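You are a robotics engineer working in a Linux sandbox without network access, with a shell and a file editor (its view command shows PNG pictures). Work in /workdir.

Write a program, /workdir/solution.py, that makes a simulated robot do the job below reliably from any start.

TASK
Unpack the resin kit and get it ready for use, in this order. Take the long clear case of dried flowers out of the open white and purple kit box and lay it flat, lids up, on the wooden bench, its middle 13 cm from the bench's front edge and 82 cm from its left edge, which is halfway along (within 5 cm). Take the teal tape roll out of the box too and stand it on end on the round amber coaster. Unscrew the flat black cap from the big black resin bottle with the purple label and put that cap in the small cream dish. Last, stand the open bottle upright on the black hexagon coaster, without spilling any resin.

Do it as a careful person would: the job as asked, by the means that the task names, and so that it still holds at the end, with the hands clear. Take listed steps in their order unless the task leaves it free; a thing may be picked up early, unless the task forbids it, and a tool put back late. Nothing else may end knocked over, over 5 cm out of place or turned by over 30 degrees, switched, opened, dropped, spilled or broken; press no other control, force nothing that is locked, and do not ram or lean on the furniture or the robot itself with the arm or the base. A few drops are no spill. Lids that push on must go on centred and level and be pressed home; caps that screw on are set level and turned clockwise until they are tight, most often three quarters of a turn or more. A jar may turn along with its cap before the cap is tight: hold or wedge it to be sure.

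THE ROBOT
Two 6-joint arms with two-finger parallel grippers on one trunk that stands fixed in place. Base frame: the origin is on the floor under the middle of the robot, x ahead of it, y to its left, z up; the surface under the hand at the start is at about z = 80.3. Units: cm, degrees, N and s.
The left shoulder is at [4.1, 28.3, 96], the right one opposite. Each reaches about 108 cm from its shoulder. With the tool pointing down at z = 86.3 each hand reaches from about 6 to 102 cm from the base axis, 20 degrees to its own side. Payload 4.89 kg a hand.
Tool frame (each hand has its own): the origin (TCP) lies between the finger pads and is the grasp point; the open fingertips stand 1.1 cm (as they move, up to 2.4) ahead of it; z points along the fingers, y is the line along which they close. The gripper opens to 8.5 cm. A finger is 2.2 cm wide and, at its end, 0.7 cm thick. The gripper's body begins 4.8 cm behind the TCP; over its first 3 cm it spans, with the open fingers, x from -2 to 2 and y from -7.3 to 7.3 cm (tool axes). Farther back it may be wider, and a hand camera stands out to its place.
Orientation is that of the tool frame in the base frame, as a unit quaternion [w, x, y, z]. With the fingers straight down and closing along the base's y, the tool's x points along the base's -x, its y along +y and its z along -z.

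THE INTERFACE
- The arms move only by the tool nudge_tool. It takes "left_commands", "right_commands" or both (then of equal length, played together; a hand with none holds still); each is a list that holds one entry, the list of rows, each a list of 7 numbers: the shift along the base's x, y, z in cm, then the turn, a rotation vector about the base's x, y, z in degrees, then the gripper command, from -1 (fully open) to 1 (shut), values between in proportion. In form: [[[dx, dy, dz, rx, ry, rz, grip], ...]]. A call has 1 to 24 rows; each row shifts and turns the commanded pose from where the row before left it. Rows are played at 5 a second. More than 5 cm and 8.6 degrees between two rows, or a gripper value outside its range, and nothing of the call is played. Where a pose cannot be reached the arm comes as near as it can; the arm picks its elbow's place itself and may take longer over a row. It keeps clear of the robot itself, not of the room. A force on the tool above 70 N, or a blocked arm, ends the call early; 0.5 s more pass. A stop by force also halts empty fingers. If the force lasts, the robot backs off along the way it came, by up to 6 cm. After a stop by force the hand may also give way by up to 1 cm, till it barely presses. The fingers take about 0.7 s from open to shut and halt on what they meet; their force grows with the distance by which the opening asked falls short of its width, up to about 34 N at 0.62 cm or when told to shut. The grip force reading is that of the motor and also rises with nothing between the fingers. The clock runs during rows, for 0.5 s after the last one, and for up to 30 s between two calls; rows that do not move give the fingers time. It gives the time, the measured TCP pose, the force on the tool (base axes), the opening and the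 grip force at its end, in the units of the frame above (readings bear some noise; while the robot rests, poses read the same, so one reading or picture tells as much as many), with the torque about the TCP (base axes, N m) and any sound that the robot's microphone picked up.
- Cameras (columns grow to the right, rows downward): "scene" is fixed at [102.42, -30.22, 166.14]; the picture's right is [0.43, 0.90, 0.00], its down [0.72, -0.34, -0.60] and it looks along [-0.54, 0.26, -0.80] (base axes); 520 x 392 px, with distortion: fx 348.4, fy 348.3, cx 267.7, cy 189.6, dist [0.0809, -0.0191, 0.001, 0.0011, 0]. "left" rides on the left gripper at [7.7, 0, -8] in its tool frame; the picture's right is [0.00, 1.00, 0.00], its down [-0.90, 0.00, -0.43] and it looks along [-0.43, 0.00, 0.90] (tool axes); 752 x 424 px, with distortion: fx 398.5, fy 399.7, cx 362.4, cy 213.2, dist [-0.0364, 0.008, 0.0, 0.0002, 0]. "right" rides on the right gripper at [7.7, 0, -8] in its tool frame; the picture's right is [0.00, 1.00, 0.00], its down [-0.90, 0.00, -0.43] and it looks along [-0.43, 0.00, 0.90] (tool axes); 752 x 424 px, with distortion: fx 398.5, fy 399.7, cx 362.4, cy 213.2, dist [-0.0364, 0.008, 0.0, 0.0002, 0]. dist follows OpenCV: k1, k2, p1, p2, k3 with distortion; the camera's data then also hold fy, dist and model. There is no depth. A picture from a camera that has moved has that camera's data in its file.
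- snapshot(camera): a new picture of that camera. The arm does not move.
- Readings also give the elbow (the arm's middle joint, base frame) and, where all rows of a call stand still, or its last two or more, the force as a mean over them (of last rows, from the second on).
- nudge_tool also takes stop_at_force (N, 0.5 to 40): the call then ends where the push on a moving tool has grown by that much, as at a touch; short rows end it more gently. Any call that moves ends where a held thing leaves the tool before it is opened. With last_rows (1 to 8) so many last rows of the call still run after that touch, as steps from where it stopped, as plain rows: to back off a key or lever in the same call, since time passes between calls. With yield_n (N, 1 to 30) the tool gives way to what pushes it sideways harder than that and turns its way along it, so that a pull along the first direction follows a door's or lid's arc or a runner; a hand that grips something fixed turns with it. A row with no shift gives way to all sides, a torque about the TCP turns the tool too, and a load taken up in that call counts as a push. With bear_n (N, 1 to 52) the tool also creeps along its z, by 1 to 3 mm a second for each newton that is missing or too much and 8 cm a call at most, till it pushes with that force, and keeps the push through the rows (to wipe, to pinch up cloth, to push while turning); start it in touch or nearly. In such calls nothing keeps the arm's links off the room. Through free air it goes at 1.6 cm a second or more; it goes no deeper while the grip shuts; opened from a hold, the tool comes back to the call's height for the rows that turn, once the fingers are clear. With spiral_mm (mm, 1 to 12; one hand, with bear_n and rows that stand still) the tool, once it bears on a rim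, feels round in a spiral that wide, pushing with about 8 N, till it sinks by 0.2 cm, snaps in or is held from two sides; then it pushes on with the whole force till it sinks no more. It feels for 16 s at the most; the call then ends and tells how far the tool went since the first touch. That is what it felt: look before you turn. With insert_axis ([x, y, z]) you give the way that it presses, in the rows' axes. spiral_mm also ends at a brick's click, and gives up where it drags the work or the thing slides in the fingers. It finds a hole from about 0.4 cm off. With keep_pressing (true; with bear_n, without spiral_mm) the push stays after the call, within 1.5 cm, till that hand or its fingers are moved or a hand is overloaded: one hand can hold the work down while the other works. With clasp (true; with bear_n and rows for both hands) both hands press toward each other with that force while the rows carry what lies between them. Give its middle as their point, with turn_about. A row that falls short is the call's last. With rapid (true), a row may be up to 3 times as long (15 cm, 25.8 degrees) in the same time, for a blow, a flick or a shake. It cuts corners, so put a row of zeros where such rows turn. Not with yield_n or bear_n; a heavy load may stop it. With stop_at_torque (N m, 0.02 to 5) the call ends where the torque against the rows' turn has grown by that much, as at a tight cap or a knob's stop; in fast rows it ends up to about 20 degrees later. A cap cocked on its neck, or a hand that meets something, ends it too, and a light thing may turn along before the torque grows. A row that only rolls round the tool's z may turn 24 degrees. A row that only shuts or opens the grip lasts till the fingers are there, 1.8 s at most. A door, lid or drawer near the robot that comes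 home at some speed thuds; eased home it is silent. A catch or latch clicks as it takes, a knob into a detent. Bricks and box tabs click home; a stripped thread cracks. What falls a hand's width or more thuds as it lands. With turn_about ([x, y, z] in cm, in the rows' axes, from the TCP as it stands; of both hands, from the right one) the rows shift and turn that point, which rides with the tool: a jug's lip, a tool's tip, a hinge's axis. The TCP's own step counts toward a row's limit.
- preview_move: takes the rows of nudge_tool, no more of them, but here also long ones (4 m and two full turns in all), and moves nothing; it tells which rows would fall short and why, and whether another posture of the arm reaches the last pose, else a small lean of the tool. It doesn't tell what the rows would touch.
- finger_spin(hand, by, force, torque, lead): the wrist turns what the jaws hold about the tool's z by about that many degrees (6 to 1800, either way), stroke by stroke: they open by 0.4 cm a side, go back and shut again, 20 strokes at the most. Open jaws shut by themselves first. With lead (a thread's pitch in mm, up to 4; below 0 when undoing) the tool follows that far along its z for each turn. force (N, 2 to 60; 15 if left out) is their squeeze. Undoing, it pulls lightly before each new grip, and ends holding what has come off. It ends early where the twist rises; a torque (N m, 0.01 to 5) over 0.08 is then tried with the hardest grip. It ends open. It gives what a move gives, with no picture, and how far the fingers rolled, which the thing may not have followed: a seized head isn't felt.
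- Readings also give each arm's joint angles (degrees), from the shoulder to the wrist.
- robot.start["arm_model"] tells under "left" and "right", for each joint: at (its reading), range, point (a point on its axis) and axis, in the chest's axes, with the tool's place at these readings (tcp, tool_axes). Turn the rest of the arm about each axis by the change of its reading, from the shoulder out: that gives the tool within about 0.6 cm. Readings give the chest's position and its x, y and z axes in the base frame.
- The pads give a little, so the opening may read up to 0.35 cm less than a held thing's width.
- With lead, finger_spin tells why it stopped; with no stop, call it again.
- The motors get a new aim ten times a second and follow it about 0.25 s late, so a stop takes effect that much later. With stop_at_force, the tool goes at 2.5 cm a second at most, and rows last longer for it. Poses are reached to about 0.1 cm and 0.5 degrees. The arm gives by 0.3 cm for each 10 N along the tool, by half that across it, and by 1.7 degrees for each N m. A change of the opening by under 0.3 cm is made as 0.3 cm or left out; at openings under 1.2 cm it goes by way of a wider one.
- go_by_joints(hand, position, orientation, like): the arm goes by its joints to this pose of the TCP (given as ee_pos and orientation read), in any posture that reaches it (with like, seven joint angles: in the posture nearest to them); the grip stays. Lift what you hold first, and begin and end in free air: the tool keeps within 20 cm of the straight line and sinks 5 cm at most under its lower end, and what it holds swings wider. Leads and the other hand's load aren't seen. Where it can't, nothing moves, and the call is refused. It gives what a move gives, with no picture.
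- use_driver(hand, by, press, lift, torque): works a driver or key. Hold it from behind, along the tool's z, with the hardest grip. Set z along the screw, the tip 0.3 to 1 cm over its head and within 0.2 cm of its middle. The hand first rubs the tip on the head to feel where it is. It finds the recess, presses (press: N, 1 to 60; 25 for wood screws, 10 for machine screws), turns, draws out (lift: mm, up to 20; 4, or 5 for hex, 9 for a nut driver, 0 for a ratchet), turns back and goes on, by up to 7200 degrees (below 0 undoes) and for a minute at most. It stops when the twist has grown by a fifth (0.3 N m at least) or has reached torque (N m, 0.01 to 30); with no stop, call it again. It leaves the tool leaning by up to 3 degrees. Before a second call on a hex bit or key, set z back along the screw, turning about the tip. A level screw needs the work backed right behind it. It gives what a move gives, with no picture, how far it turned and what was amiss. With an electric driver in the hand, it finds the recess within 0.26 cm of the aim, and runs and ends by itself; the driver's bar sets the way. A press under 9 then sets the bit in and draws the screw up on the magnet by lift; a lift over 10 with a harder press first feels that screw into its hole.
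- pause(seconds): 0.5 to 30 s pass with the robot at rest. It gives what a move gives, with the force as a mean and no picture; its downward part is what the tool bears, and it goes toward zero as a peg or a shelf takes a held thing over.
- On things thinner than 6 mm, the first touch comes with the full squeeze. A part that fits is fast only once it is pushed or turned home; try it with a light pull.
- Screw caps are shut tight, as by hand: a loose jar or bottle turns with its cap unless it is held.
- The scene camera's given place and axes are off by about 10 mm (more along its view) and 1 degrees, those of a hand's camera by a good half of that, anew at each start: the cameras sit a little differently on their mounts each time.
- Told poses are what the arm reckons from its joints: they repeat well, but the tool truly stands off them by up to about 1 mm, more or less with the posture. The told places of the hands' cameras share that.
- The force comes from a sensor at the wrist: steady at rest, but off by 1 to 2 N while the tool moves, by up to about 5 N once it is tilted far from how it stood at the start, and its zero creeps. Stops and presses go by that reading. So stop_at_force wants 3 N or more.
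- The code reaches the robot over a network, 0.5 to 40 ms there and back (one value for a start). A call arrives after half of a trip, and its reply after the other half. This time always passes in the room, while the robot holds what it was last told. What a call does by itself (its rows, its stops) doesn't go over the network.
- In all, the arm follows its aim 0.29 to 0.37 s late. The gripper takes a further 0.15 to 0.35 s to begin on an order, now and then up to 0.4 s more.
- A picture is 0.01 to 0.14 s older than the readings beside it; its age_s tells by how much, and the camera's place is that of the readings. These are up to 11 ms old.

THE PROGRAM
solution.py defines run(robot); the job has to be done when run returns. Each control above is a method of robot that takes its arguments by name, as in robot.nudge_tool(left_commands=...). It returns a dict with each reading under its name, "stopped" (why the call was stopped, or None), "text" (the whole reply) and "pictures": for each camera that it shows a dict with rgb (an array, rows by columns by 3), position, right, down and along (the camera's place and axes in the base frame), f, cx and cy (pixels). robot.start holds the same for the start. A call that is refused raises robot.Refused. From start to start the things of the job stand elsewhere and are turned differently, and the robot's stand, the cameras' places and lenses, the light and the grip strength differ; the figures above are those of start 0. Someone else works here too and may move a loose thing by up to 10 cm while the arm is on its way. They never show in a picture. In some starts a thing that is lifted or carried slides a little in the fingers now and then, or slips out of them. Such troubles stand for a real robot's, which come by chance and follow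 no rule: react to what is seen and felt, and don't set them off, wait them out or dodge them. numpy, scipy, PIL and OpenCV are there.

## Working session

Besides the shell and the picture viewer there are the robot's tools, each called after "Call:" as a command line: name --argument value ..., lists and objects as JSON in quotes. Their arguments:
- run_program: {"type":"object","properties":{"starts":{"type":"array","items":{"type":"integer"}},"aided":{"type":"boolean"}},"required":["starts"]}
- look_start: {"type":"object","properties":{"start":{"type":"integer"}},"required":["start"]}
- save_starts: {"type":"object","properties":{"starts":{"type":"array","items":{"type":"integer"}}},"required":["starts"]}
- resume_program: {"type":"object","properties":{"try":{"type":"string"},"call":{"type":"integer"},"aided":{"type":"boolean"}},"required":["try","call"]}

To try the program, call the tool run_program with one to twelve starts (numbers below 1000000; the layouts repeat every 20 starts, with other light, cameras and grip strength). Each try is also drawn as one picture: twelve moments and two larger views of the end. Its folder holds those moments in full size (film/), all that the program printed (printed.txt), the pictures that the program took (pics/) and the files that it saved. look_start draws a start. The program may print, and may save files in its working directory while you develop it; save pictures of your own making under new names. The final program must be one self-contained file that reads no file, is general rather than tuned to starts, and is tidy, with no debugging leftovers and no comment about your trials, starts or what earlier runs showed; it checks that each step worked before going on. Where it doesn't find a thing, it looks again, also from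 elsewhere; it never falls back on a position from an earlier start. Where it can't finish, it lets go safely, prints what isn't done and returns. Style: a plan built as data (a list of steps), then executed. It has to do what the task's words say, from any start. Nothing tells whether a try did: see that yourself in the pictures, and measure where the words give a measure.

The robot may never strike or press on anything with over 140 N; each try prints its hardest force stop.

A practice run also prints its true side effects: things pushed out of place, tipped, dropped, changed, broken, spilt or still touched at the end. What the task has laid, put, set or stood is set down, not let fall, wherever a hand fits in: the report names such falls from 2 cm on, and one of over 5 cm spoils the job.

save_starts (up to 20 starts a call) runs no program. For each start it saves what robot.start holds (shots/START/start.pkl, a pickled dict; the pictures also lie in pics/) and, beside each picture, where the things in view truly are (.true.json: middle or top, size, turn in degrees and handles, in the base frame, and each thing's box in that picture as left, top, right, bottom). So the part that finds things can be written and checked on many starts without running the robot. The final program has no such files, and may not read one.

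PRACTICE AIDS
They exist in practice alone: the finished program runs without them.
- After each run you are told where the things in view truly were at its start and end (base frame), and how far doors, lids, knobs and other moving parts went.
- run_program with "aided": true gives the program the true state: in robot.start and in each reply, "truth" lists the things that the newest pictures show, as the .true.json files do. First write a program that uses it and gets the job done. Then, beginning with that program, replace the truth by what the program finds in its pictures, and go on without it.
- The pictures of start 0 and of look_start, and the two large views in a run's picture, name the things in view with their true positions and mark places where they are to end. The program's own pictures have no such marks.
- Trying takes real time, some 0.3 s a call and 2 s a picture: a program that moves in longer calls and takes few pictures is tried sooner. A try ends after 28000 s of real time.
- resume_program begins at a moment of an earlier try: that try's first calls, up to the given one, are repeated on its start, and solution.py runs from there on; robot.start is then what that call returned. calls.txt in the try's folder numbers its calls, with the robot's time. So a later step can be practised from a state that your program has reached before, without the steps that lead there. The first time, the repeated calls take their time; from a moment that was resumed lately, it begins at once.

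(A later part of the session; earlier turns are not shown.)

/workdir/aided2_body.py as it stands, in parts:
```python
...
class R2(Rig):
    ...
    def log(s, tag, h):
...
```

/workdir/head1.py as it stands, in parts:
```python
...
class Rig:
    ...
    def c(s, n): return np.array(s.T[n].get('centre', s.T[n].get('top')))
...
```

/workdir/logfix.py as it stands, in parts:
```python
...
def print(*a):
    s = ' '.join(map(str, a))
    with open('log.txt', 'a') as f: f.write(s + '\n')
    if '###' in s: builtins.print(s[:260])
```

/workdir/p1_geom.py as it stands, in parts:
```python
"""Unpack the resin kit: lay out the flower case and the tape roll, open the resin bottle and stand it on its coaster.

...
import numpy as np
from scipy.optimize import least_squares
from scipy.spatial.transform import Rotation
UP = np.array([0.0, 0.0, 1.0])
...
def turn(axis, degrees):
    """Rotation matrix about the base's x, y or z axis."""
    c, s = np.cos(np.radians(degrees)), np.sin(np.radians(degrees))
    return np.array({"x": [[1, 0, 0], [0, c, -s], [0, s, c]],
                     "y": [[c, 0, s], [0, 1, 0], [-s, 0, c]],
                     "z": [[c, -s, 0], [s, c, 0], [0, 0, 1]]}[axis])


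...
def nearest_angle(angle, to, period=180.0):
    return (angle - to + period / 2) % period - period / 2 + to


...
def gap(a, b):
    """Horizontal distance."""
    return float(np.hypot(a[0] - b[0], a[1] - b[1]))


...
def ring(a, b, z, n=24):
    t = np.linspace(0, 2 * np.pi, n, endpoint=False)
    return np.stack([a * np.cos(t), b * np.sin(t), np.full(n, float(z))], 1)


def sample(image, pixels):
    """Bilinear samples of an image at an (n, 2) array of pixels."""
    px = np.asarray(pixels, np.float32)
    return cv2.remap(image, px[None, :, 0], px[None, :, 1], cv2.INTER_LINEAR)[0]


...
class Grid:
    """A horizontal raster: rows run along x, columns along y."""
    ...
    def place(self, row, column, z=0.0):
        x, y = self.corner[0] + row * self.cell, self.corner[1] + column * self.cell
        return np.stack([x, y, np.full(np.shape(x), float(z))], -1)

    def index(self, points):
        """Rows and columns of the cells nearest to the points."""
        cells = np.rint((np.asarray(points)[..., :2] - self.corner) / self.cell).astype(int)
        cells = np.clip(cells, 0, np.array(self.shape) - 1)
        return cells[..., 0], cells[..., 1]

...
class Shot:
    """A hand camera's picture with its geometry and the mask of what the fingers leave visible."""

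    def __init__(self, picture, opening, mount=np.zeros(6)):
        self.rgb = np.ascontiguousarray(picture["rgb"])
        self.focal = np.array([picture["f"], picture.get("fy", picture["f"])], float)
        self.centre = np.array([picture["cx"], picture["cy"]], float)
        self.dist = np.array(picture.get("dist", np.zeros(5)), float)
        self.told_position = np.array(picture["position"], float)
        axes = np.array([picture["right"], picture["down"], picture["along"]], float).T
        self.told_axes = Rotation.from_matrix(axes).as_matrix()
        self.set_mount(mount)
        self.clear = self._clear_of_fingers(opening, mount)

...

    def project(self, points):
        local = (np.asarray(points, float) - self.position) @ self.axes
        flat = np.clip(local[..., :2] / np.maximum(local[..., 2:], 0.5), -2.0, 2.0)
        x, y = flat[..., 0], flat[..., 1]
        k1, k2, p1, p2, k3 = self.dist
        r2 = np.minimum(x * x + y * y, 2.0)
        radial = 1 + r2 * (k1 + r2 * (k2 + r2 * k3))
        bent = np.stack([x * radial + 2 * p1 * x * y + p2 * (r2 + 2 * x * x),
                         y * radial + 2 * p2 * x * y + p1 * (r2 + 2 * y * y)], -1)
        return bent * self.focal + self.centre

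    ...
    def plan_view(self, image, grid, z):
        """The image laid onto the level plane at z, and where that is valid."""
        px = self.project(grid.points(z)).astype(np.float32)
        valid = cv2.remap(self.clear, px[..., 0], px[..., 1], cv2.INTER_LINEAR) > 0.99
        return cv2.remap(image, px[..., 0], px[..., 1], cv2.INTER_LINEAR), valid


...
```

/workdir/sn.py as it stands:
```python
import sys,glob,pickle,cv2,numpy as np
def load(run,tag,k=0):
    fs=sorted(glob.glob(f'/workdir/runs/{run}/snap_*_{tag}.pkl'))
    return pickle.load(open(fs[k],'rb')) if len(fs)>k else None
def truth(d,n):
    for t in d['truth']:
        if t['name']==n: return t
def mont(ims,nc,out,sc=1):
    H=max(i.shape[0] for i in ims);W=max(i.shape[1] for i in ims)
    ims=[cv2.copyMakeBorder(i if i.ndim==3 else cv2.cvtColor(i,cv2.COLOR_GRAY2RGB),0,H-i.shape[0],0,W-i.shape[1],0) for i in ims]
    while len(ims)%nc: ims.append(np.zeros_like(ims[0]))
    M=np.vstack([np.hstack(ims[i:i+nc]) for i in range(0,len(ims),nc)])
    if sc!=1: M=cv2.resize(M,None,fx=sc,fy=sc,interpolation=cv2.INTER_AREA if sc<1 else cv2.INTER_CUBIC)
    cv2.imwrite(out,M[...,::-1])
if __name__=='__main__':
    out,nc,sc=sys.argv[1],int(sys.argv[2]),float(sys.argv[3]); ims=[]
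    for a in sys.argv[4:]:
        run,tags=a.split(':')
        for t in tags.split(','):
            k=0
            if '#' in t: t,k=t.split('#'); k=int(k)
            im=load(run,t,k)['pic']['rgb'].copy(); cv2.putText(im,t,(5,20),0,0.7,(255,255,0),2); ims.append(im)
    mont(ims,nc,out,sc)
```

View /workdir/view/a.png

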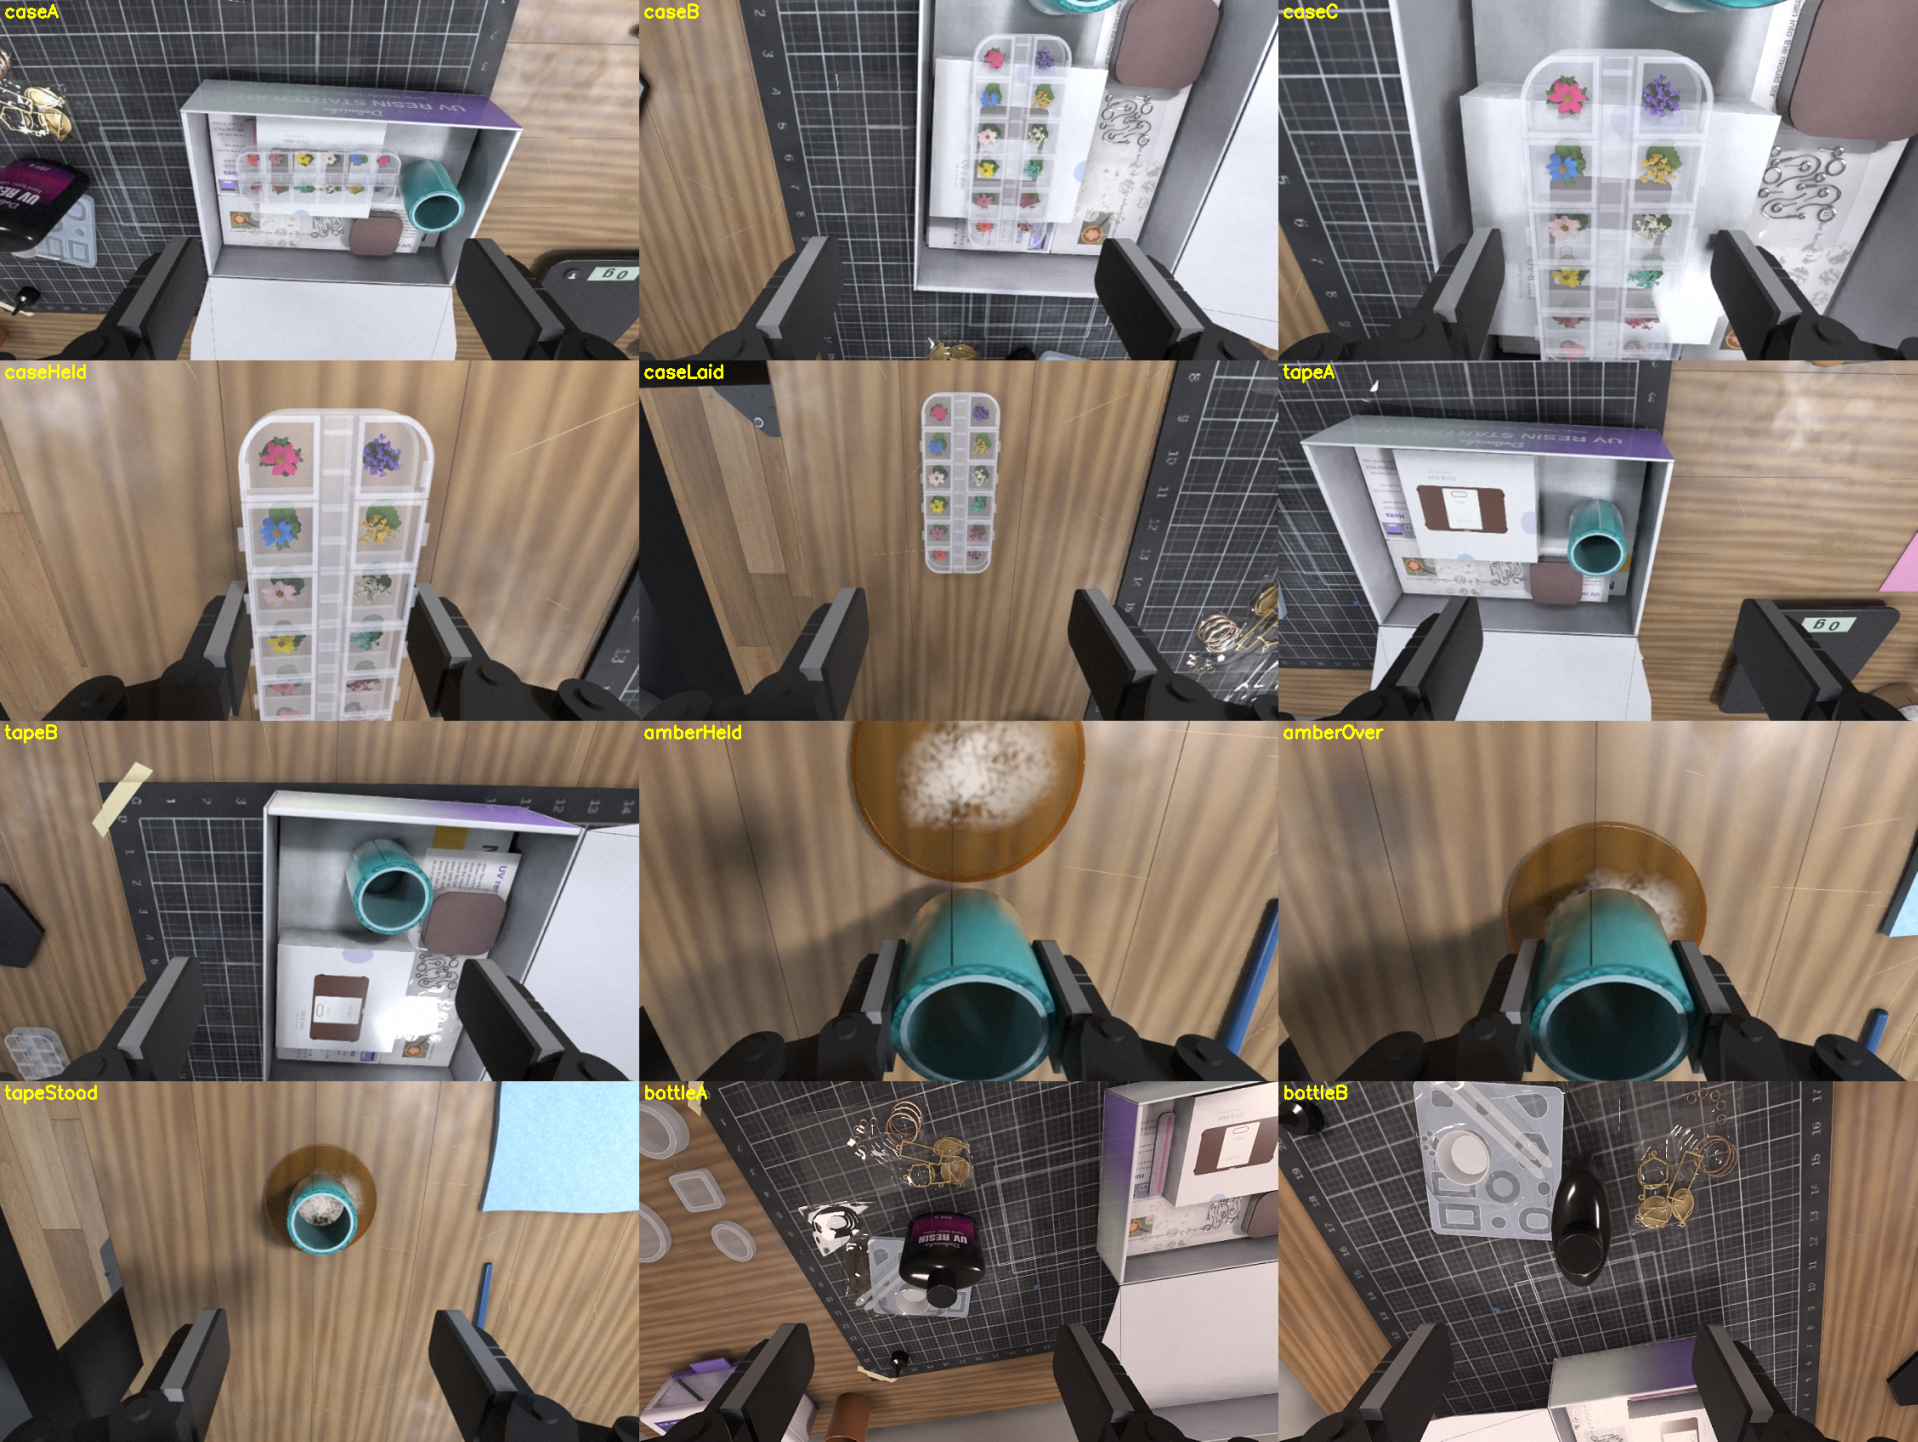

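View /workdir/view/b.png

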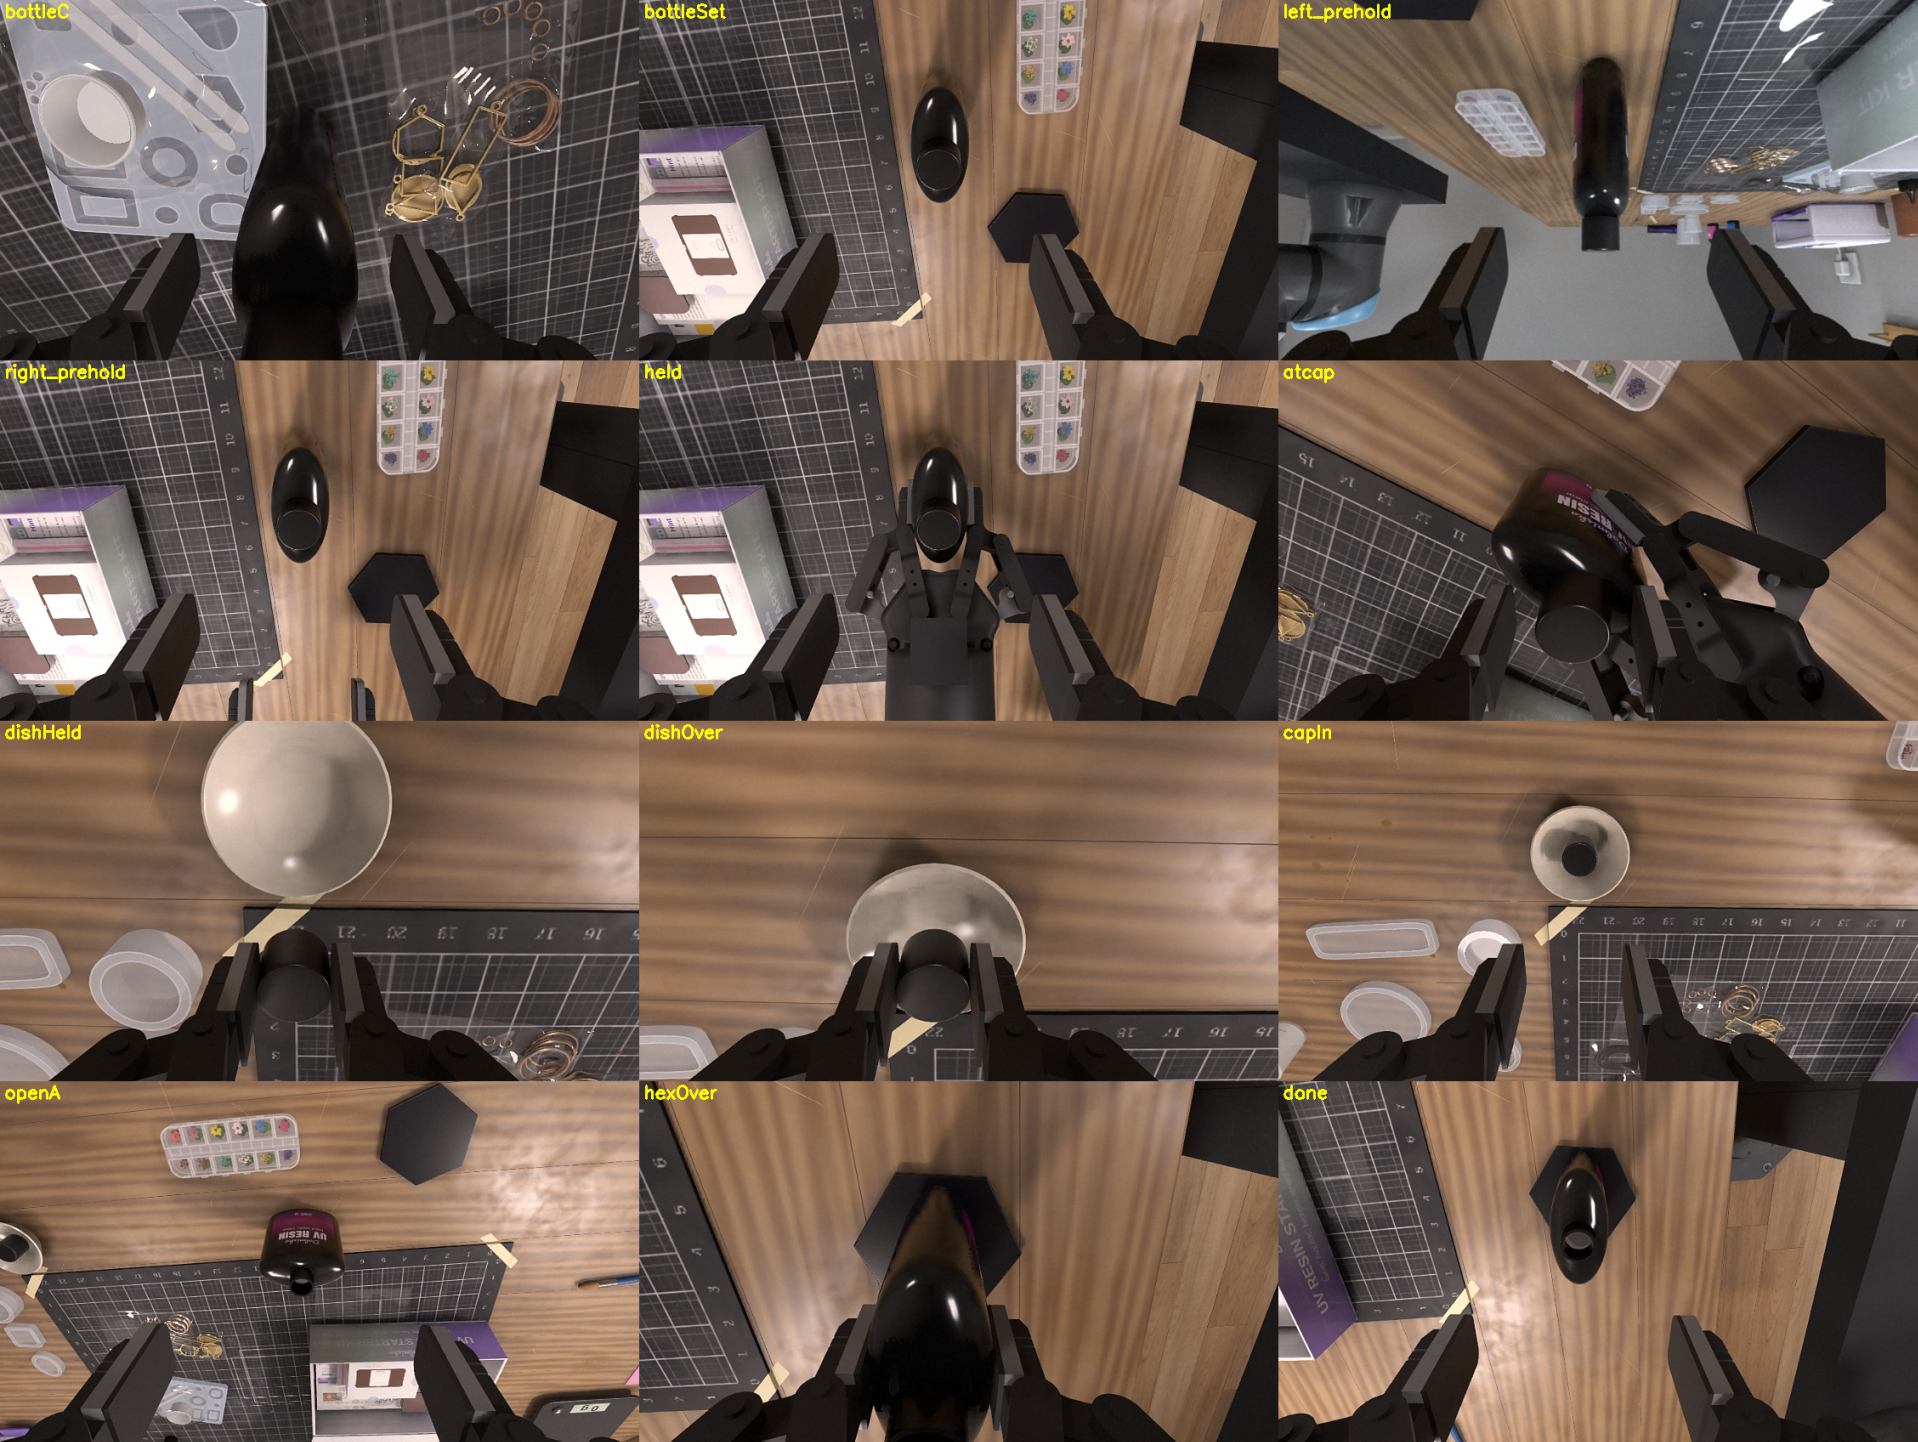

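```bash
cd /workdir; for s in 2 9 10; do echo "== $s"; awk '/do_bring/,/do_cap/' runs/006_start$s/log.txt | grep -v "^ *TRUE" | tail -n 8 | cut -c1-210; awk '/do_stand/,0' runs/006_start$s/log.txt | tail -n 9| cut -c1-210; done
```

```text
== 2
 119.6 jaws   r p=[78.23, -21.98, 88.59] F=[-0.4, 0.7, 0.6] Tz=0.0 w=3.74   
 120.8 move   r p=[78.21, -21.97, 90.18] F=[-0.4, 0.3, -2.5] Tz=-0.02 w=3.74 rel=[0.0, 0.0, 2.6] yaw=-105.0 tilt=0  
 126.8 move   r p=[52.58, -3.91, 90.18] F=[0.2, 0.4, -0.1] Tz=0.0 w=3.77 rel=[-0.1, -0.0, 3.8] yaw=-96.0 tilt=7  
 128.0 move   r p=[52.61, -3.92, 89.9] F=[-0.1, 0.1, 0.3] Tz=-0.02 w=3.77 rel=[-0.1, -0.1, 3.8] yaw=-96.0 tilt=7 stopped in row 4 (right hand): TOUCH ["stopped in row 4 (right hand): the force on the tool chang
 130.7 jaws   r p=[52.52, -3.96, 89.79] F=[0.3, 0.3, 0.4] Tz=-0.02 w=6.99 rel=[-0.2, -0.1, 3.7] yaw=-96.0 tilt=7  
   ### MOVED flat black cap [52.7, -3.2, 91.5] -96.0 -> [52.5, -4.2, 91.1] -87.0 0 hands [45.04, 40.04, 111.96] [52.56, -3.94, 102.84]
 132.1 move   r p=[52.56, -3.94, 102.84] F=[0.1, 0.1, -0.3] Tz=-0.02 w=7.03   
== do_cap
 216.4 move   r p=[52.52, -4.24, 88.31] F=[-0.6, 0.5, 0.2] Tz=0.01 w=7.03   
 218.3 jaws   r p=[52.52, -4.24, 88.32] F=[-0.6, 0.4, 0.6] Tz=0.0 w=3.77   
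 219.5 move   r p=[52.43, -4.2, 90.22] F=[-0.2, 0.5, -2.4] Tz=-0.02 w=3.77 rel=[0.0, 0.0, 2.6] yaw=-87.0 tilt=0  
 222.9 move   r p=[48.63, 11.09, 89.76] F=[0.0, -0.1, -2.2] Tz=0.0 w=3.77 rel=[0.0, -0.1, 2.7] yaw=-87.0 tilt=0  
 223.8 move   r p=[48.72, 11.1, 89.8] F=[-0.4, 0.1, -2.6] Tz=-0.01 w=3.77 rel=[0.0, -0.1, 2.6] yaw=-87.0 tilt=0  
 225.4 move   r p=[48.71, 11.08, 88.93] F=[-0.2, 0.2, -1.8] Tz=0.0 w=3.77 rel=[-0.0, 0.0, 2.6] yaw=-87.0 tilt=0 stopped in row 5 (right hand): TOUCH ["stopped in row 5 (right hand): the force on the tool change
 227.0 jaws   r p=[48.71, 11.08, 88.93] F=[-0.1, 0.6, 0.2] Tz=-0.01 w=6.99 rel=[-0.0, 0.0, 2.6] yaw=-87.0 tilt=0  
 228.4 move   r p=[48.73, 11.12, 101.95] F=[-0.3, 0.4, -0.5] Tz=-0.02 w=6.99   
 232.2 move   r p=[44.94, -45.03, 111.97] F=[-0.1, 0.7, -0.2] Tz=0.0 w=6.99   
== 9
 121.8 move   r p=[78.21, -32.07, 88.61] F=[-0.6, -0.8, 0.2] Tz=0.01 w=6.99   
 124.5 jaws   r p=[78.2, -32.07, 88.6] F=[-0.6, -0.4, 0.4] Tz=0.01 w=3.76   
 125.8 move   r p=[78.23, -32.02, 90.22] F=[-0.1, -0.3, -2.2] Tz=-0.03 w=3.76 rel=[-0.1, -0.0, 2.6] yaw=-105.0 tilt=0  
 130.3 move   r p=[52.54, -20.0, 90.13] F=[-0.2, 0.1, -0.1] Tz=0.0 w=3.76 rel=[-0.2, -0.0, 4.1] yaw=-95.0 tilt=2  
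 131.5 move   r p=[52.57, -19.99, 89.9] F=[0.3, -0.1, 0.2] Tz=0.0 w=3.76 rel=[-0.2, -0.0, 4.2] yaw=-95.0 tilt=1 stopped in row 3 (right hand): TOUCH ["stopped in row 3 (right hand): the force on the tool change
 133.3 jaws   r p=[52.57, -19.99, 89.9] F=[0.1, -0.1, 0.1] Tz=-0.01 w=7.05 rel=[-0.2, -0.0, 4.2] yaw=-95.0 tilt=1  
 134.8 move   r p=[52.54, -20.0, 102.9] F=[-0.6, -0.2, -0.4] Tz=0.0 w=7.05   
== do_cap
   ### MOVED black hexagon coaster [42.2, 11.7, 80.3] -1.0 -> [40.7, 14.3, 80.3] -1.0 0 hands [45.01, 40.01, 112.05] [43.83, 7.17, 90.35]
   ### MOVED black hexagon coaster [40.7, 14.3, 80.3] -1.0 -> [38.4, 17.5, 80.3] -6.0 0 hands [45.02, 40.01, 112.04] [42.36, 11.68, 90.32]
 236.8 move   r p=[42.36, 11.68, 90.32] F=[1.2, -5.3, 17.0] Tz=0.03 w=3.72 rel=[0.3, 0.1, 4.6] yaw=-95.0 tilt=0  
   ### MOVED black hexagon coaster [38.4, 17.5, 80.3] -6.0 -> [33.7, 21.7, 80.3] 1.0 0 hands [45.01, 39.99, 112.06] [38.6, 17.46, 90.34]
 238.8 move   r p=[38.6, 17.46, 90.34] F=[5.2, -6.5, 25.3] Tz=0.01 w=3.72 rel=[0.4, 0.0, 4.6] yaw=-95.0 tilt=0  
 239.8 move   r p=[38.46, 17.53, 90.31] F=[0.4, -0.7, -0.2] Tz=-0.02 w=3.72 rel=[0.4, 0.1, 4.6] yaw=-95.0 tilt=0 stopped in row 3 (right hand): TOUCH ["stopped in row 3 (right hand): the force on the tool chang
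 241.8 jaws   r p=[38.3, 17.54, 90.3] F=[-0.2, -0.6, -0.1] Tz=-0.01 w=6.99 rel=[0.3, -0.1, 4.6] yaw=-95.0 tilt=0  
 243.3 move   r p=[38.32, 17.56, 103.36] F=[-0.1, 0.1, -0.2] Tz=-0.02 w=6.99   
 247.3 move   r p=[45.0, -45.01, 111.93] F=[-0.6, -0.2, -0.7] Tz=0.0 w=6.99   
== 10
 124.3 move   r p=[78.17, -32.0, 88.59] F=[-1.0, -0.5, 0.0] Tz=0.01 w=7.05   
 126.2 jaws   r p=[78.15, -31.99, 88.61] F=[-0.4, 0.5, 0.4] Tz=0.02 w=3.72   
 127.5 move   r p=[78.22, -32.04, 90.18] F=[-0.4, -0.5, -2.8] Tz=0.01 w=3.72 rel=[-0.0, 0.0, 2.6] yaw=-105.0 tilt=0  
 132.4 move   r p=[52.61, -13.93, 90.19] F=[-0.2, -0.5, -1.9] Tz=-0.01 w=3.72 rel=[-0.0, 0.0, 2.6] yaw=-95.0 tilt=0  
 134.6 move   r p=[52.65, -13.92, 88.33] F=[-0.4, -0.3, -2.1] Tz=0.02 w=3.72 rel=[-0.0, 0.0, 2.6] yaw=-95.0 tilt=0 stopped in row 8 (right hand): TOUCH ["stopped in row 8 (right hand): the force on the tool cha
 136.5 jaws   r p=[52.65, -13.92, 88.33] F=[-0.3, -0.5, -0.2] Tz=0.02 w=6.99 rel=[-0.0, 0.0, 2.6] yaw=-95.0 tilt=0  
 138.0 move   r p=[52.61, -13.92, 101.35] F=[0.0, -0.4, -0.1] Tz=0.0 w=6.99   
== do_cap
 234.0 move   r p=[52.49, -14.03, 90.19] F=[-0.2, -0.4, -2.1] Tz=0.0 w=3.76 rel=[-0.0, -0.0, 2.7] yaw=-95.0 tilt=0  
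   ### MOVED black hexagon coaster [36.3, 6.0, 80.3] 157.0 -> [31.3, 9.7, 80.3] -179.0 0 hands [45.01, 39.92, 112.1] [36.3, 6.01, 90.23]
 239.1 move   r p=[36.3, 6.01, 90.23] F=[1.3, -2.5, 9.4] Tz=0.02 w=3.76 rel=[0.6, -0.0, 4.5] yaw=-94.0 tilt=1  
   ### MOVED black hexagon coaster [31.3, 9.7, 80.3] -179.0 -> [22.0, -1.3, 4.9] 156.0 180 hands [45.0, 39.91, 112.11] [31.31, 9.68, 90.19]
 241.0 move   r p=[31.31, 9.68, 90.19] F=[2.8, -5.0, 19.3] Tz=0.01 w=3.76 rel=[0.7, 0.0, 4.5] yaw=-94.0 tilt=1  ['heard: thud']
 242.1 move   r p=[31.25, 9.67, 90.17] F=[1.1, 0.2, -1.2] Tz=0.0 w=3.76 rel=[0.6, -0.1, 4.5] yaw=-94.0 tilt=1 stopped in row 2 (right hand): TOUCH ["stopped in row 2 (right hand): the force on the tool changed 
 243.9 jaws   r p=[31.23, 9.68, 90.17] F=[0.4, -0.2, 0.1] Tz=0.01 w=6.99 rel=[0.7, -0.1, 4.5] yaw=-94.0 tilt=1  
 245.4 move   r p=[31.23, 9.68, 103.2] F=[-0.6, -1.0, -0.3] Tz=0.02 w=6.99   
 249.2 move   r p=[45.01, -45.07, 111.99] F=[-0.6, -0.3, -0.3] Tz=0.01 w=6.99   
```

```bash
cd /workdir; cat > t_exp.py <<'E'
from p1_geom import *
from sn import *
import glob
for run in ['006_start3','006_start8','005_start7']:
  for h in ('left','right'):
    out=[]
    for f in sorted(glob.glob(f'runs/{run}/snap_*_{h}_*.pkl')):
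        d=pickle.load(open(f,'rb')); im=d['pic']['rgb'].astype(float)
        l=np.log(im+10); w=l[...,0]-l[...,2]; g=l[...,1]-(l[...,0]+l[...,2])/2
        wood=(w>0.2)&(w<0.7)&(abs(g)<0.1)
        out.append(f"{f.split('_')[-1][:-4]}:{im.mean():.0f}/{np.median(l.mean(2)[wood]) if wood.sum()>5000 else 0:.2f}/{np.median(w[wood]) if wood.sum()>5000 else 0:.2f}")
    print(run,h,' '.join(out))
print(d['pic'].keys())
E
python t_exp.py
```

```text
006_start3 left front1:116/4.90/0.38 front2:124/4.96/0.38 back:134/5.05/0.34 cal1:125/4.92/0.38 cal2:119/4.97/0.36 cal3:121/4.95/0.37 caseA:120/5.04/0.31 caseB:132/4.89/0.34 caseC:141/4.79/0.39 caseHeld:134/4.96/0.35 caseLaid:97/4.82/0.37 tapeA:128/5.00/0.31 tapeB:115/4.80/0.34 tapeC:124/4.99/0.32 amberHeld:104/4.87/0.35 amberOver:108/4.95/0.33 tapeStood:121/4.93/0.36 prehold:95/4.66/0.37
006_start3 right front1:104/4.81/0.51 front2:101/4.78/0.51 back:97/4.72/0.48 cal1:83/4.69/0.50 cal2:96/4.77/0.51 cal3:92/4.76/0.53 bottleA:97/4.61/0.50 bottleB:91/4.78/0.52 bottleC:80/4.20/0.34 bottleSet:94/4.79/0.46 prehold:98/4.79/0.45 held:87/4.69/0.46 atcap:65/4.48/0.48 capHeld:80/4.70/0.48 dishHeld:95/4.67/0.41 dishOver:98/4.73/0.44 capIn:98/4.75/0.48 openA:109/4.90/0.45 openB:87/4.73/0.47 openC:86/4.73/0.49 hexOver:79/4.71/0.48 done:91/4.87/0.47
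006_start8 left front1:109/4.83/0.47 front2:117/4.87/0.47 back:151/5.12/0.42 cal1:138/5.03/0.44 cal2:131/4.99/0.44 cal3:136/5.05/0.45 tapeA:117/4.93/0.36 tapeB:120/4.79/0.43 tapeC:128/4.95/0.41 amberHeld:111/4.91/0.44 amberOver:107/4.88/0.44 tapeStood:105/4.94/0.45 prehold:106/4.69/0.46
006_start8 right front1:102/4.76/0.47 front2:110/4.81/0.46 back:123/4.90/0.42 cal1:93/4.80/0.45 cal2:111/4.87/0.45 cal3:96/4.72/0.48 caseA:135/5.25/0.30 caseB:129/4.81/0.45 caseC:151/4.94/0.51 caseHeld:114/4.80/0.43 caseLaid:105/4.90/0.43 bottleA:101/4.65/0.45 bottleB:102/4.88/0.48 bottleC:94/4.62/0.33 bottleSet:105/4.85/0.43 prehold:101/4.77/0.42 held:84/4.63/0.43 atcap:81/4.66/0.42 capHeld:89/4.77/0.45 dishHeld:105/4.71/0.40 dishOver:103/4.73/0.42 capIn:100/4.73/0.43 openA:127/4.98/0.40 openB:111/4.90/0.43 openC:89/4.81/0.44 hexOver:102/4.95/0.43 done:90/4.88/0.42
005_start7 left front1:102/4.80/0.39 front2:108/4.85/0.38 back:139/5.04/0.36 cal1:122/4.99/0.35 cal2:127/4.98/0.37 cal3:114/4.94/0.37 caseA:132/5.14/0.31 caseB:120/4.79/0.35 caseC:139/0.00/0.00 caseHeld:114/4.82/0.35 caseLaid:108/4.89/0.37 tapeA:120/4.92/0.32 tapeB:121/4.80/0.34 tapeC:119/4.91/0.33 amberHeld:119/5.11/0.35 amberOver:104/4.97/0.35 tapeStood:115/5.05/0.36 prehold:96/4.61/0.37
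005_start7 right front1:101/4.74/0.39 front2:110/4.82/0.38 back:115/4.82/0.37 cal1:109/4.88/0.34 cal2:102/4.74/0.38 cal3:101/4.81/0.39 bottleA:90/4.54/0.39 bottleB:104/4.93/0.40 bottleC:97/4.86/0.33 bottleSet:128/5.03/0.34 prehold:112/4.86/0.33 held:95/4.73/0.34 atcap:82/4.73/0.34 capHeld:87/4.75/0.36 dishHeld:109/4.76/0.32 dishOver:95/4.64/0.33 capIn:100/4.72/0.36 openA:119/4.90/0.34 openB:114/4.93/0.35 openC:98/4.86/0.36 hexOver:105/4.92/0.36 done:113/4.98/0.35
dict_keys(['position', 'right', 'down', 'along', 'f', 'cx', 'cy', 'fy', 'dist', 'model', 'age_s', 'rgb'])
```

```bash
cd /workdir; cat > p2_find.py <<'E'


# ---------------------------------------------------------------- finding things

def ramp(value, zero, one):
    return np.clip((value - zero) / (one - zero), 0.0, 1.0)


def looks_amber(light, warmth, green):
    return ramp(warmth, 0.05, 0.5)


def looks_slate(light, warmth, green):
    return (ramp(warmth, -0.1, -0.45) + ramp(light, 0.0, -1.4)) / 2 * ramp(light, 0.3, 0.0)


def looks_cream(light, warmth, green):
    return ramp(warmth, -0.03, -0.3) * ramp(light, -0.6, 0.2)


def looks_teal(light, warmth, green):
    return ramp(2 * green - warmth, 0.55, 1.1) * ramp(green, 0.0, 0.08)


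def looks_black(light, warmth, green):
    return ramp(light, -0.1, -1.7)


def looks_flowery(light, warmth, green):
    return ramp(np.abs(green) + 0.5 * np.maximum(np.abs(warmth + 0.22) - 0.3, 0), 0.02, 0.3)


def looks_wooden(light, warmth, green):
    return ramp(np.abs(warmth), 0.3, 0.15) * ramp(np.abs(green), 0.12, 0.06) * ramp(light, -0.9, -0.6)


def placed(points, pose):
    """Points of a thing's own frame in the base frame; a pose is x, y, the height of the foot, and yaw."""
    return points @ turn("z", pose[3]).T + pose[:3]


class Shape:
    """A thing that is known by its colour and by the outline of its convex parts."""

    def __init__(self, name, looks, parts, level, footprint, period=0):
        self.name, self.looks, self.parts, self.level, self.period = name, looks, parts, level, period
        self.radius = float(np.linalg.norm(footprint[:, :2], axis=1).max())
        outward = footprint / np.linalg.norm(footprint, axis=1, keepdims=True)
        self.inner, self.outer = footprint - 0.5 * outward, footprint + 0.7 * outward

    def probes(self, pose, shot, reach):
        """Pairs of pixels just inside and just outside the outline."""
        hulls = [cv2.convexHull(shot.project(placed(part, pose)).astype(np.float32))[:, 0] for part in self.parts]
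        step = max(1.3, reach * shot.focal[0] / np.linalg.norm(pose[:3] + self.level * UP - shot.position))
        inner, outer = [], []
        for hull in hulls:
            sides = np.roll(hull, -1, 0) - hull
            lengths = np.linalg.norm(sides, axis=1) + 1e-9
            ends = np.cumsum(lengths)
            at = np.arange(0.5, 120 if hull is hulls[0] else 40)
            at *= ends[-1] / len(at)
            k = np.searchsorted(ends, at)
            along = sides[k] / lengths[k, None]
            points = hull[k] + along * (at - ends[k] + lengths[k])[:, None]
            keep = np.ones(len(points), bool)
            for other in hulls:
                if other is not hull:
                    edge, offset = np.roll(other, -1, 0) - other, points[:, None] - other
                    keep &= (edge[:, 0] * offset[..., 1] < edge[:, 1] * offset[..., 0]).any(1)
            normals = along[keep, ::-1] * [1, -1]
            for distance in (step / 2, step):
                inner.append(points[keep] - distance * normals)
                outer.append(points[keep] + distance * normals)
        return np.concatenate(inner), np.concatenate(outer)

    def likeness(self, shot):
        return shot.tone(self.looks)


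class FlowerCase(Shape):
    """The clear case shows best by its two rows of six flowers, each ringed by colourless walls."""

    def __init__(self):
        super().__init__("flower case", looks_flowery, [], 0.4, ring(6.6, 2.7, 0), 180)
        flowers = np.array([(2.13 * (i - 2.5), side, 0) for i in range(6) for side in (-1.42, 1.42)])
        around = ring(1.065, 1.2, 0, 8)
        self.inner = (flowers[:, None] + 0.25 * around).reshape(-1, 3)
        self.outer = (flowers[:, None] + around).reshape(-1, 3)

    def probes(self, pose, shot, reach):
        return [shot.project(placed(points + self.level * UP, pose)) for points in (self.inner, self.outer)]

    def likeness(self, shot):
        return shot.tone(self.looks, blur=2.0)


def stack(*rings):
    return np.concatenate([ring(*r) for r in rings])


def lying(radius, length):
    """A cylinder on its side, its axis along x."""
    return (stack((radius, radius, -length / 2), (radius, radius, length / 2)) @ turn("y", 90)) + radius * UP


CASE = FlowerCase()
TAPE = Shape("tape roll", looks_teal, [stack((2.25, 2.25, 0), (2.25, 2.25, 4.8))], 3.5, ring(2.4, 2.4, 0))
AMBER = Shape("amber coaster", looks_amber, [stack((4.3, 4.3, 0), (4.3, 4.3, 0.6))], 0.5, ring(4.3, 4.3, 0))
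HEXAGON = Shape("hexagon coaster", looks_slate, [stack((4.8, 4.8, 0, 6), (4.8, 4.8, 0.6, 6))], 0.5, ring(4.4, 4.4, 0), 60)
DISH = Shape("cream dish", looks_cream, [stack((2.0, 2.0, 0), (3.6, 3.6, 1.9, 48))], 1.9, ring(3.6, 3.6, 0))
BOTTLE_BODY = stack((3.9, 1.85, 0), (4, 1.92, 0.4), (4, 1.92, 8.1), (3.75, 1.82, 8.9), (3, 1.6, 9.6), (1.4, 1.3, 10))
BOTTLE = Shape("resin bottle", looks_black, [BOTTLE_BODY, stack((1.37, 1.37, 10), (1.37, 1.37, 12.2))],
               8.0, ring(4.2, 2.6, 0), 180)
OPEN_BOTTLE = Shape("open bottle", looks_black, [BOTTLE_BODY, stack((1.1, 1.1, 10), (1.1, 1.1, 11.4))],
                    8.0, ring(4.2, 2.6, 0), 180)
CAP = Shape("cap", looks_black, [stack((1.37, 1.37, 0), (1.37, 1.37, 2.2))], 1.6, ring(1.5, 1.5, 0))


def agreement(shape, pose, shots, reach=0.0):
    """From 0 to 1: how much of the shape's outline the pictures show at this pose."""
    total = weight = 0.0
    for shot in shots:
        pixels = np.concatenate(shape.probes(pose, shot, reach))
        inner, outer = sample(shape.likeness(shot), pixels).reshape(2, -1)
        visible = sample(shot.clear, pixels).reshape(2, -1).min(0)
        total += np.mean(np.tanh(6 * (inner - outer)) * visible)
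        weight += visible.mean()
    return total / max(weight + 0.1, 0.6)


def refine(shape, pose, shots, reaches, free_height):
    free = [0, 1] + [2] * free_height + [3] * bool(shape.period)
    pose = np.array(pose, float)
    for reach in reaches:
        unit = np.diag([1, 1, 1, 15])[free] * reach
        best = minimize(lambda move: -agreement(shape, pose + move @ unit, shots, reach), np.zeros(len(free)),
                        method="Nelder-Mead", options={"initial_simplex": np.eye(len(free) + 1, len(free), -1),
                                                       "xatol": 0.08, "fatol": 0.01, "maxfev": 150})
        pose = pose + best.x @ unit
    return -best.fun, pose


def candidates(shape, shots, grid, foot, count):
    """The places where the shape's plan fits the pictures best."""
    views = [shot.plan_view(shape.likeness(shot), grid, foot + shape.level) for shot in shots]
    plan = sum(view * valid for view, valid in views) / np.maximum(sum(valid for _, valid in views), 1)
    plan = cv2.GaussianBlur(plan.astype(np.float32), (0, 0), 0.8)
    stencil = Grid.around((0, 0), shape.radius + 1.5, shape.radius + 1.5, grid.cell)
    yaws = np.arange(0, max(shape.period, 1), 6 if shape is CASE else 15)
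    fits = []
    for yaw in yaws:
        kernel = np.zeros(stencil.shape, np.float32)
        np.add.at(kernel, stencil.index(placed(shape.inner, [0, 0, 0, yaw])), 1)
        np.add.at(kernel, stencil.index(placed(shape.outer, [0, 0, 0, yaw])), -1)
        fits.append(cv2.filter2D(plan, -1, kernel))
    best, turned = np.max(fits, 0), yaws[np.argmax(fits, 0)]
    rows, columns = np.nonzero((best == cv2.dilate(best, np.ones((7, 7)))) & (best > 0))
    order = np.argsort(-best[rows, columns])[:count]
    return [np.r_[grid.place(r, c, foot), turned[r, c]] for r, c in zip(rows[order], columns[order])]


def locate(shape, shots, grid, feet, allowed=lambda pose: True):
    """The best (agreement, pose) of a shape within the grid; given several heights, the height is fitted too."""
    free_height = len(feet) > 1
    seeds = [pose for foot in feet for pose in candidates(shape, shots, grid, foot, 10) if allowed(pose)]
    seeds.sort(key=lambda pose: -agreement(shape, pose, shots, 1.0))
    fits = [refine(shape, pose, shots, (1.0, 0.4), free_height) for pose in seeds[:6]]
    fits.sort(key=lambda fit: -fit[0])
    fits = [refine(shape, pose, shots, (0.12,), free_height) for _, pose in fits[:3]]
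    return max((fit for fit in fits if allowed(fit[1])), key=lambda fit: fit[0], default=(0.0, None))
E
python - <<'E'
import re
s=open('/workdir/p1_geom.py').read()
s=s.replace("from scipy.optimize import least_squares","from scipy.optimize import least_squares, minimize")
s=s.replace("def __init__(self, picture, opening, mount=np.zeros(6)):\n        self.rgb = np.ascontiguousarray(picture[\"rgb\"])\n","def __init__(self, picture, opening, mount=np.zeros(6), wood=None):\n        self.rgb = np.ascontiguousarray(picture[\"rgb\"])\n        self.wood, self._tones = wood, {}\n")
s=s.replace('''    def project(self, points):''','''    def log_colour(self):
        return np.log(cv2.GaussianBlur(self.rgb.astype(np.float32), (0, 0), 0.7) + 10)

    def tone(self, looks, blur=0.5):
        """A map from 0 to 1 of a colour, judged by lightness, warmth and greenness against the bench's wood."""
        if (looks, blur) not in self._tones:
            r, g, b = cv2.split(self.log_colour() - self.wood)
            tone = looks((r + g + b) / 3, r - b, g - (r + b) / 2).astype(np.float32)
            self._tones[looks, blur] = cv2.GaussianBlur(tone, (0, 0), blur)
        return self._tones[looks, blur]

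    def project(self, points):''')
open('/workdir/p1_geom.py','w').write(s)
E
cat > dev.py <<'E'
import pickle,glob,os,time,sys
src=''.join(open(f'/workdir/{f}').read() for f in sorted(os.listdir('/workdir')) if f[0]=='p' and f[1].isdigit() and f.endswith('.py'))
exec(compile(src,'all','exec'))
from sn import load,truth,mont
RUNS=[os.path.basename(r) for r in sorted(glob.glob('/workdir/runs/00[56]_*'))]
MOUNTS=pickle.load(open('/workdir/mounts.pkl','rb'))
_w={}
def woodref(run,h):
    if (run,h) not in _w:
        s=[Shot(load(run,h+'_'+t)['pic'],8.5) for t in ('front1','front2')]
        _w[run,h]=np.median(np.concatenate([x.log_colour()[x.clear>0] for x in s]),0)
    return _w[run,h]
def shot(run,tag,k=0):
    fs=sorted(glob.glob(f'/workdir/runs/{run}/snap_*_{tag}.pkl'))
    if len(fs)<=k: return None,None
    h=os.path.basename(fs[k]).split('_')[2]; d=pickle.load(open(fs[k],'rb'))
    return Shot(d['pic'],d['width'],MOUNTS[run,h],woodref(run,h)),d
def draw(s,shape,pose,im=None):
    im=s.rgb.copy() if im is None else im
    a,b=shape.probes(pose,s,0)
    for p in ((a+b)/2 if shape is not CASE else a): cv2.circle(im,tuple(int(round(v)) for v in p),1,(0,255,0),-1)
    return im
E
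cat > t_find.py <<'E'
from dev import *
N={'case':(CASE,'dried flower case'),'tape':(TAPE,'teal tape roll'),'amber':(AMBER,'amber resin coaster'),'hex':(HEXAGON,'black hexagon coaster'),'dish':(DISH,'cream trinket dish'),'bottle':(BOTTLE,'black resin bottle'),'open':(OPEN_BOTTLE,'black resin bottle'),'cap':(CAP,'flat black cap')}
for spec in sys.argv[1:]:
    name,tags,feet,*half=spec.split(':'); shape,tn=N[name]; feet=[float(f) for f in feet.split(',')]
    print(spec); ims=[]
    for run in RUNS:
        ss=[shot(run,t) for t in tags.split(',')]
        if any(s[0] is None for s in ss): continue
        T=truth(ss[-1][1],tn); ss=[s[0] for s in ss]; c=np.array(T['centre'])
        grid=Grid.around(c,float(half[0]),float(half[0]),0.25) if half else Grid.around((62,-8),33,68,0.3)
        t=time.time(); sc,p=locate(shape,ss,grid,feet); t=time.time()-t
        if p is None: print(run,'none'); continue
        s2,p2=locate(shape,ss,grid,feet,lambda q:gap(q,c)>4)
        print(f"  {run[4:]:8s} {sc:.2f} err {np.round([p[0]-c[0],p[1]-c[1],p[2]-T['foot_top_z'][0]],2)} yaw {nearest_angle(p[3]-T['yaw'],0,shape.period or 1):.1f} | next {s2:.2f} {None if p2 is None else p2[:2].round()} {t:.1f}s")
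        ims.append(draw(ss[-1],shape,p))
    mont(ims,4,f'view/f_{name}.png',0.65)
E
python t_find.py amber:left_front1,left_front2:80 hex:left_front1,left_front2,right_front1,right_front2:80 dish:right_front1,right_front2:80
```

```text
amber:left_front1,left_front2:80
  start1   0.93 err [ 0.06 -0.11  0.  ] yaw 0.0 | next 0.12 [51. 33.] 0.1s
  start7   0.95 err [-0.18 -0.03  0.  ] yaw 0.0 | next 0.13 [39. 37.] 0.1s
  start10  0.94 err [-0.   -0.09  0.  ] yaw 0.0 | next 0.15 [42. 30.] 0.2s
  start2   0.95 err [-0.06  0.07  0.  ] yaw 0.0 | next 0.14 [57. 33.] 0.2s
  start3   0.94 err [-0.01 -0.01  0.  ] yaw 0.0 | next 0.10 [44. 49.] 0.2s
  start4   0.93 err [0.1  0.03 0.  ] yaw 0.0 | next 0.10 [52. 37.] 0.2s
  start5   0.94 err [-0.25  0.03  0.  ] yaw 0.0 | next 0.13 [38. 43.] 0.2s
  start6   0.95 err [-0.1  -0.14  0.  ] yaw 0.0 | next 0.12 [58. 40.] 0.2s
  start8   0.94 err [-0.07 -0.05  0.  ] yaw 0.0 | next 0.11 [45. 21.] 0.2s
  start9   0.94 err [ 0.   -0.09  0.  ] yaw 0.0 | next 0.14 [50.  8.] 0.1s
hex:left_front1,left_front2,right_front1,right_front2:80
  start1   0.61 err [ 0.08 -0.01  0.  ] yaw -0.8 | next 0.41 [66.  1.] 0.4s
  start7   0.81 err [-0.05 -0.02  0.  ] yaw -0.2 | next 0.32 [72. 16.] 0.4s
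  start10  0.80 err [-0.  0.  0.] yaw 0.3 | next 0.35 [ 78. -32.] 0.5s
  start2   0.87 err [-0.05 -0.03  0.  ] yaw -0.2 | next 0.29 [62. 16.] 0.5s
  start3   0.82 err [-0.01  0.02  0.  ] yaw 0.3 | next 0.34 [62. 11.] 0.4s
  start4   0.83 err [-0.    0.02  0.  ] yaw -0.5 | next 0.38 [67.  6.] 0.4s
  start5   0.82 err [-0.1   0.05  0.  ] yaw -0.2 | next 0.40 [66.  2.] 0.4s
  start6   0.78 err [ 0.03 -0.05  0.  ] yaw 0.1 | next 0.47 [66.  0.] 0.5s
  start8   0.80 err [-0.02  0.04  0.  ] yaw -0.1 | next 0.44 [66.  5.] 0.5s
  start9   0.81 err [ 0.02 -0.04  0.  ] yaw -0.2 | next 0.33 [62.  6.] 0.5s
dish:right_front1,right_front2:80
  start1   0.95 err [-0.13  0.08  0.  ] yaw 0.0 | next 0.38 [ 77. -12.] 0.2s
  start7   0.94 err [-0.01 -0.03  0.  ] yaw 0.0 | next 0.46 [ 70. -46.] 0.1s
  start10  0.95 err [-0.05  0.1   0.  ] yaw 0.0 | next 0.51 [ 68. -65.] 0.1s
  start2   0.95 err [ 0.06 -0.03  0.  ] yaw 0.0 | next 0.46 [ 74. -47.] 0.1s
  start3   0.95 err [-0.07  0.12  0.  ] yaw 0.0 | next 0.48 [ 68. -61.] 0.4s
  start4   0.95 err [-0.    0.02  0.  ] yaw 0.0 | next 0.40 [ 67. -55.] 0.2s
  start5   0.95 err [-0.04  0.02  0.  ] yaw 0.0 | next 0.37 [ 65. -46.] 0.2s
  start6   0.94 err [ 0.03 -0.06  0.  ] yaw 0.0 | next 0.37 [ 67. -62.] 0.2s
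  start8   0.94 err [-0.05 -0.04  0.  ] yaw 0.0 | next 0.47 [ 67. -55.] 0.2s
  start9   0.95 err [-0.02 -0.02  0.  ] yaw 0.0 | next 0.58 [ 68. -65.] 0.2s
```

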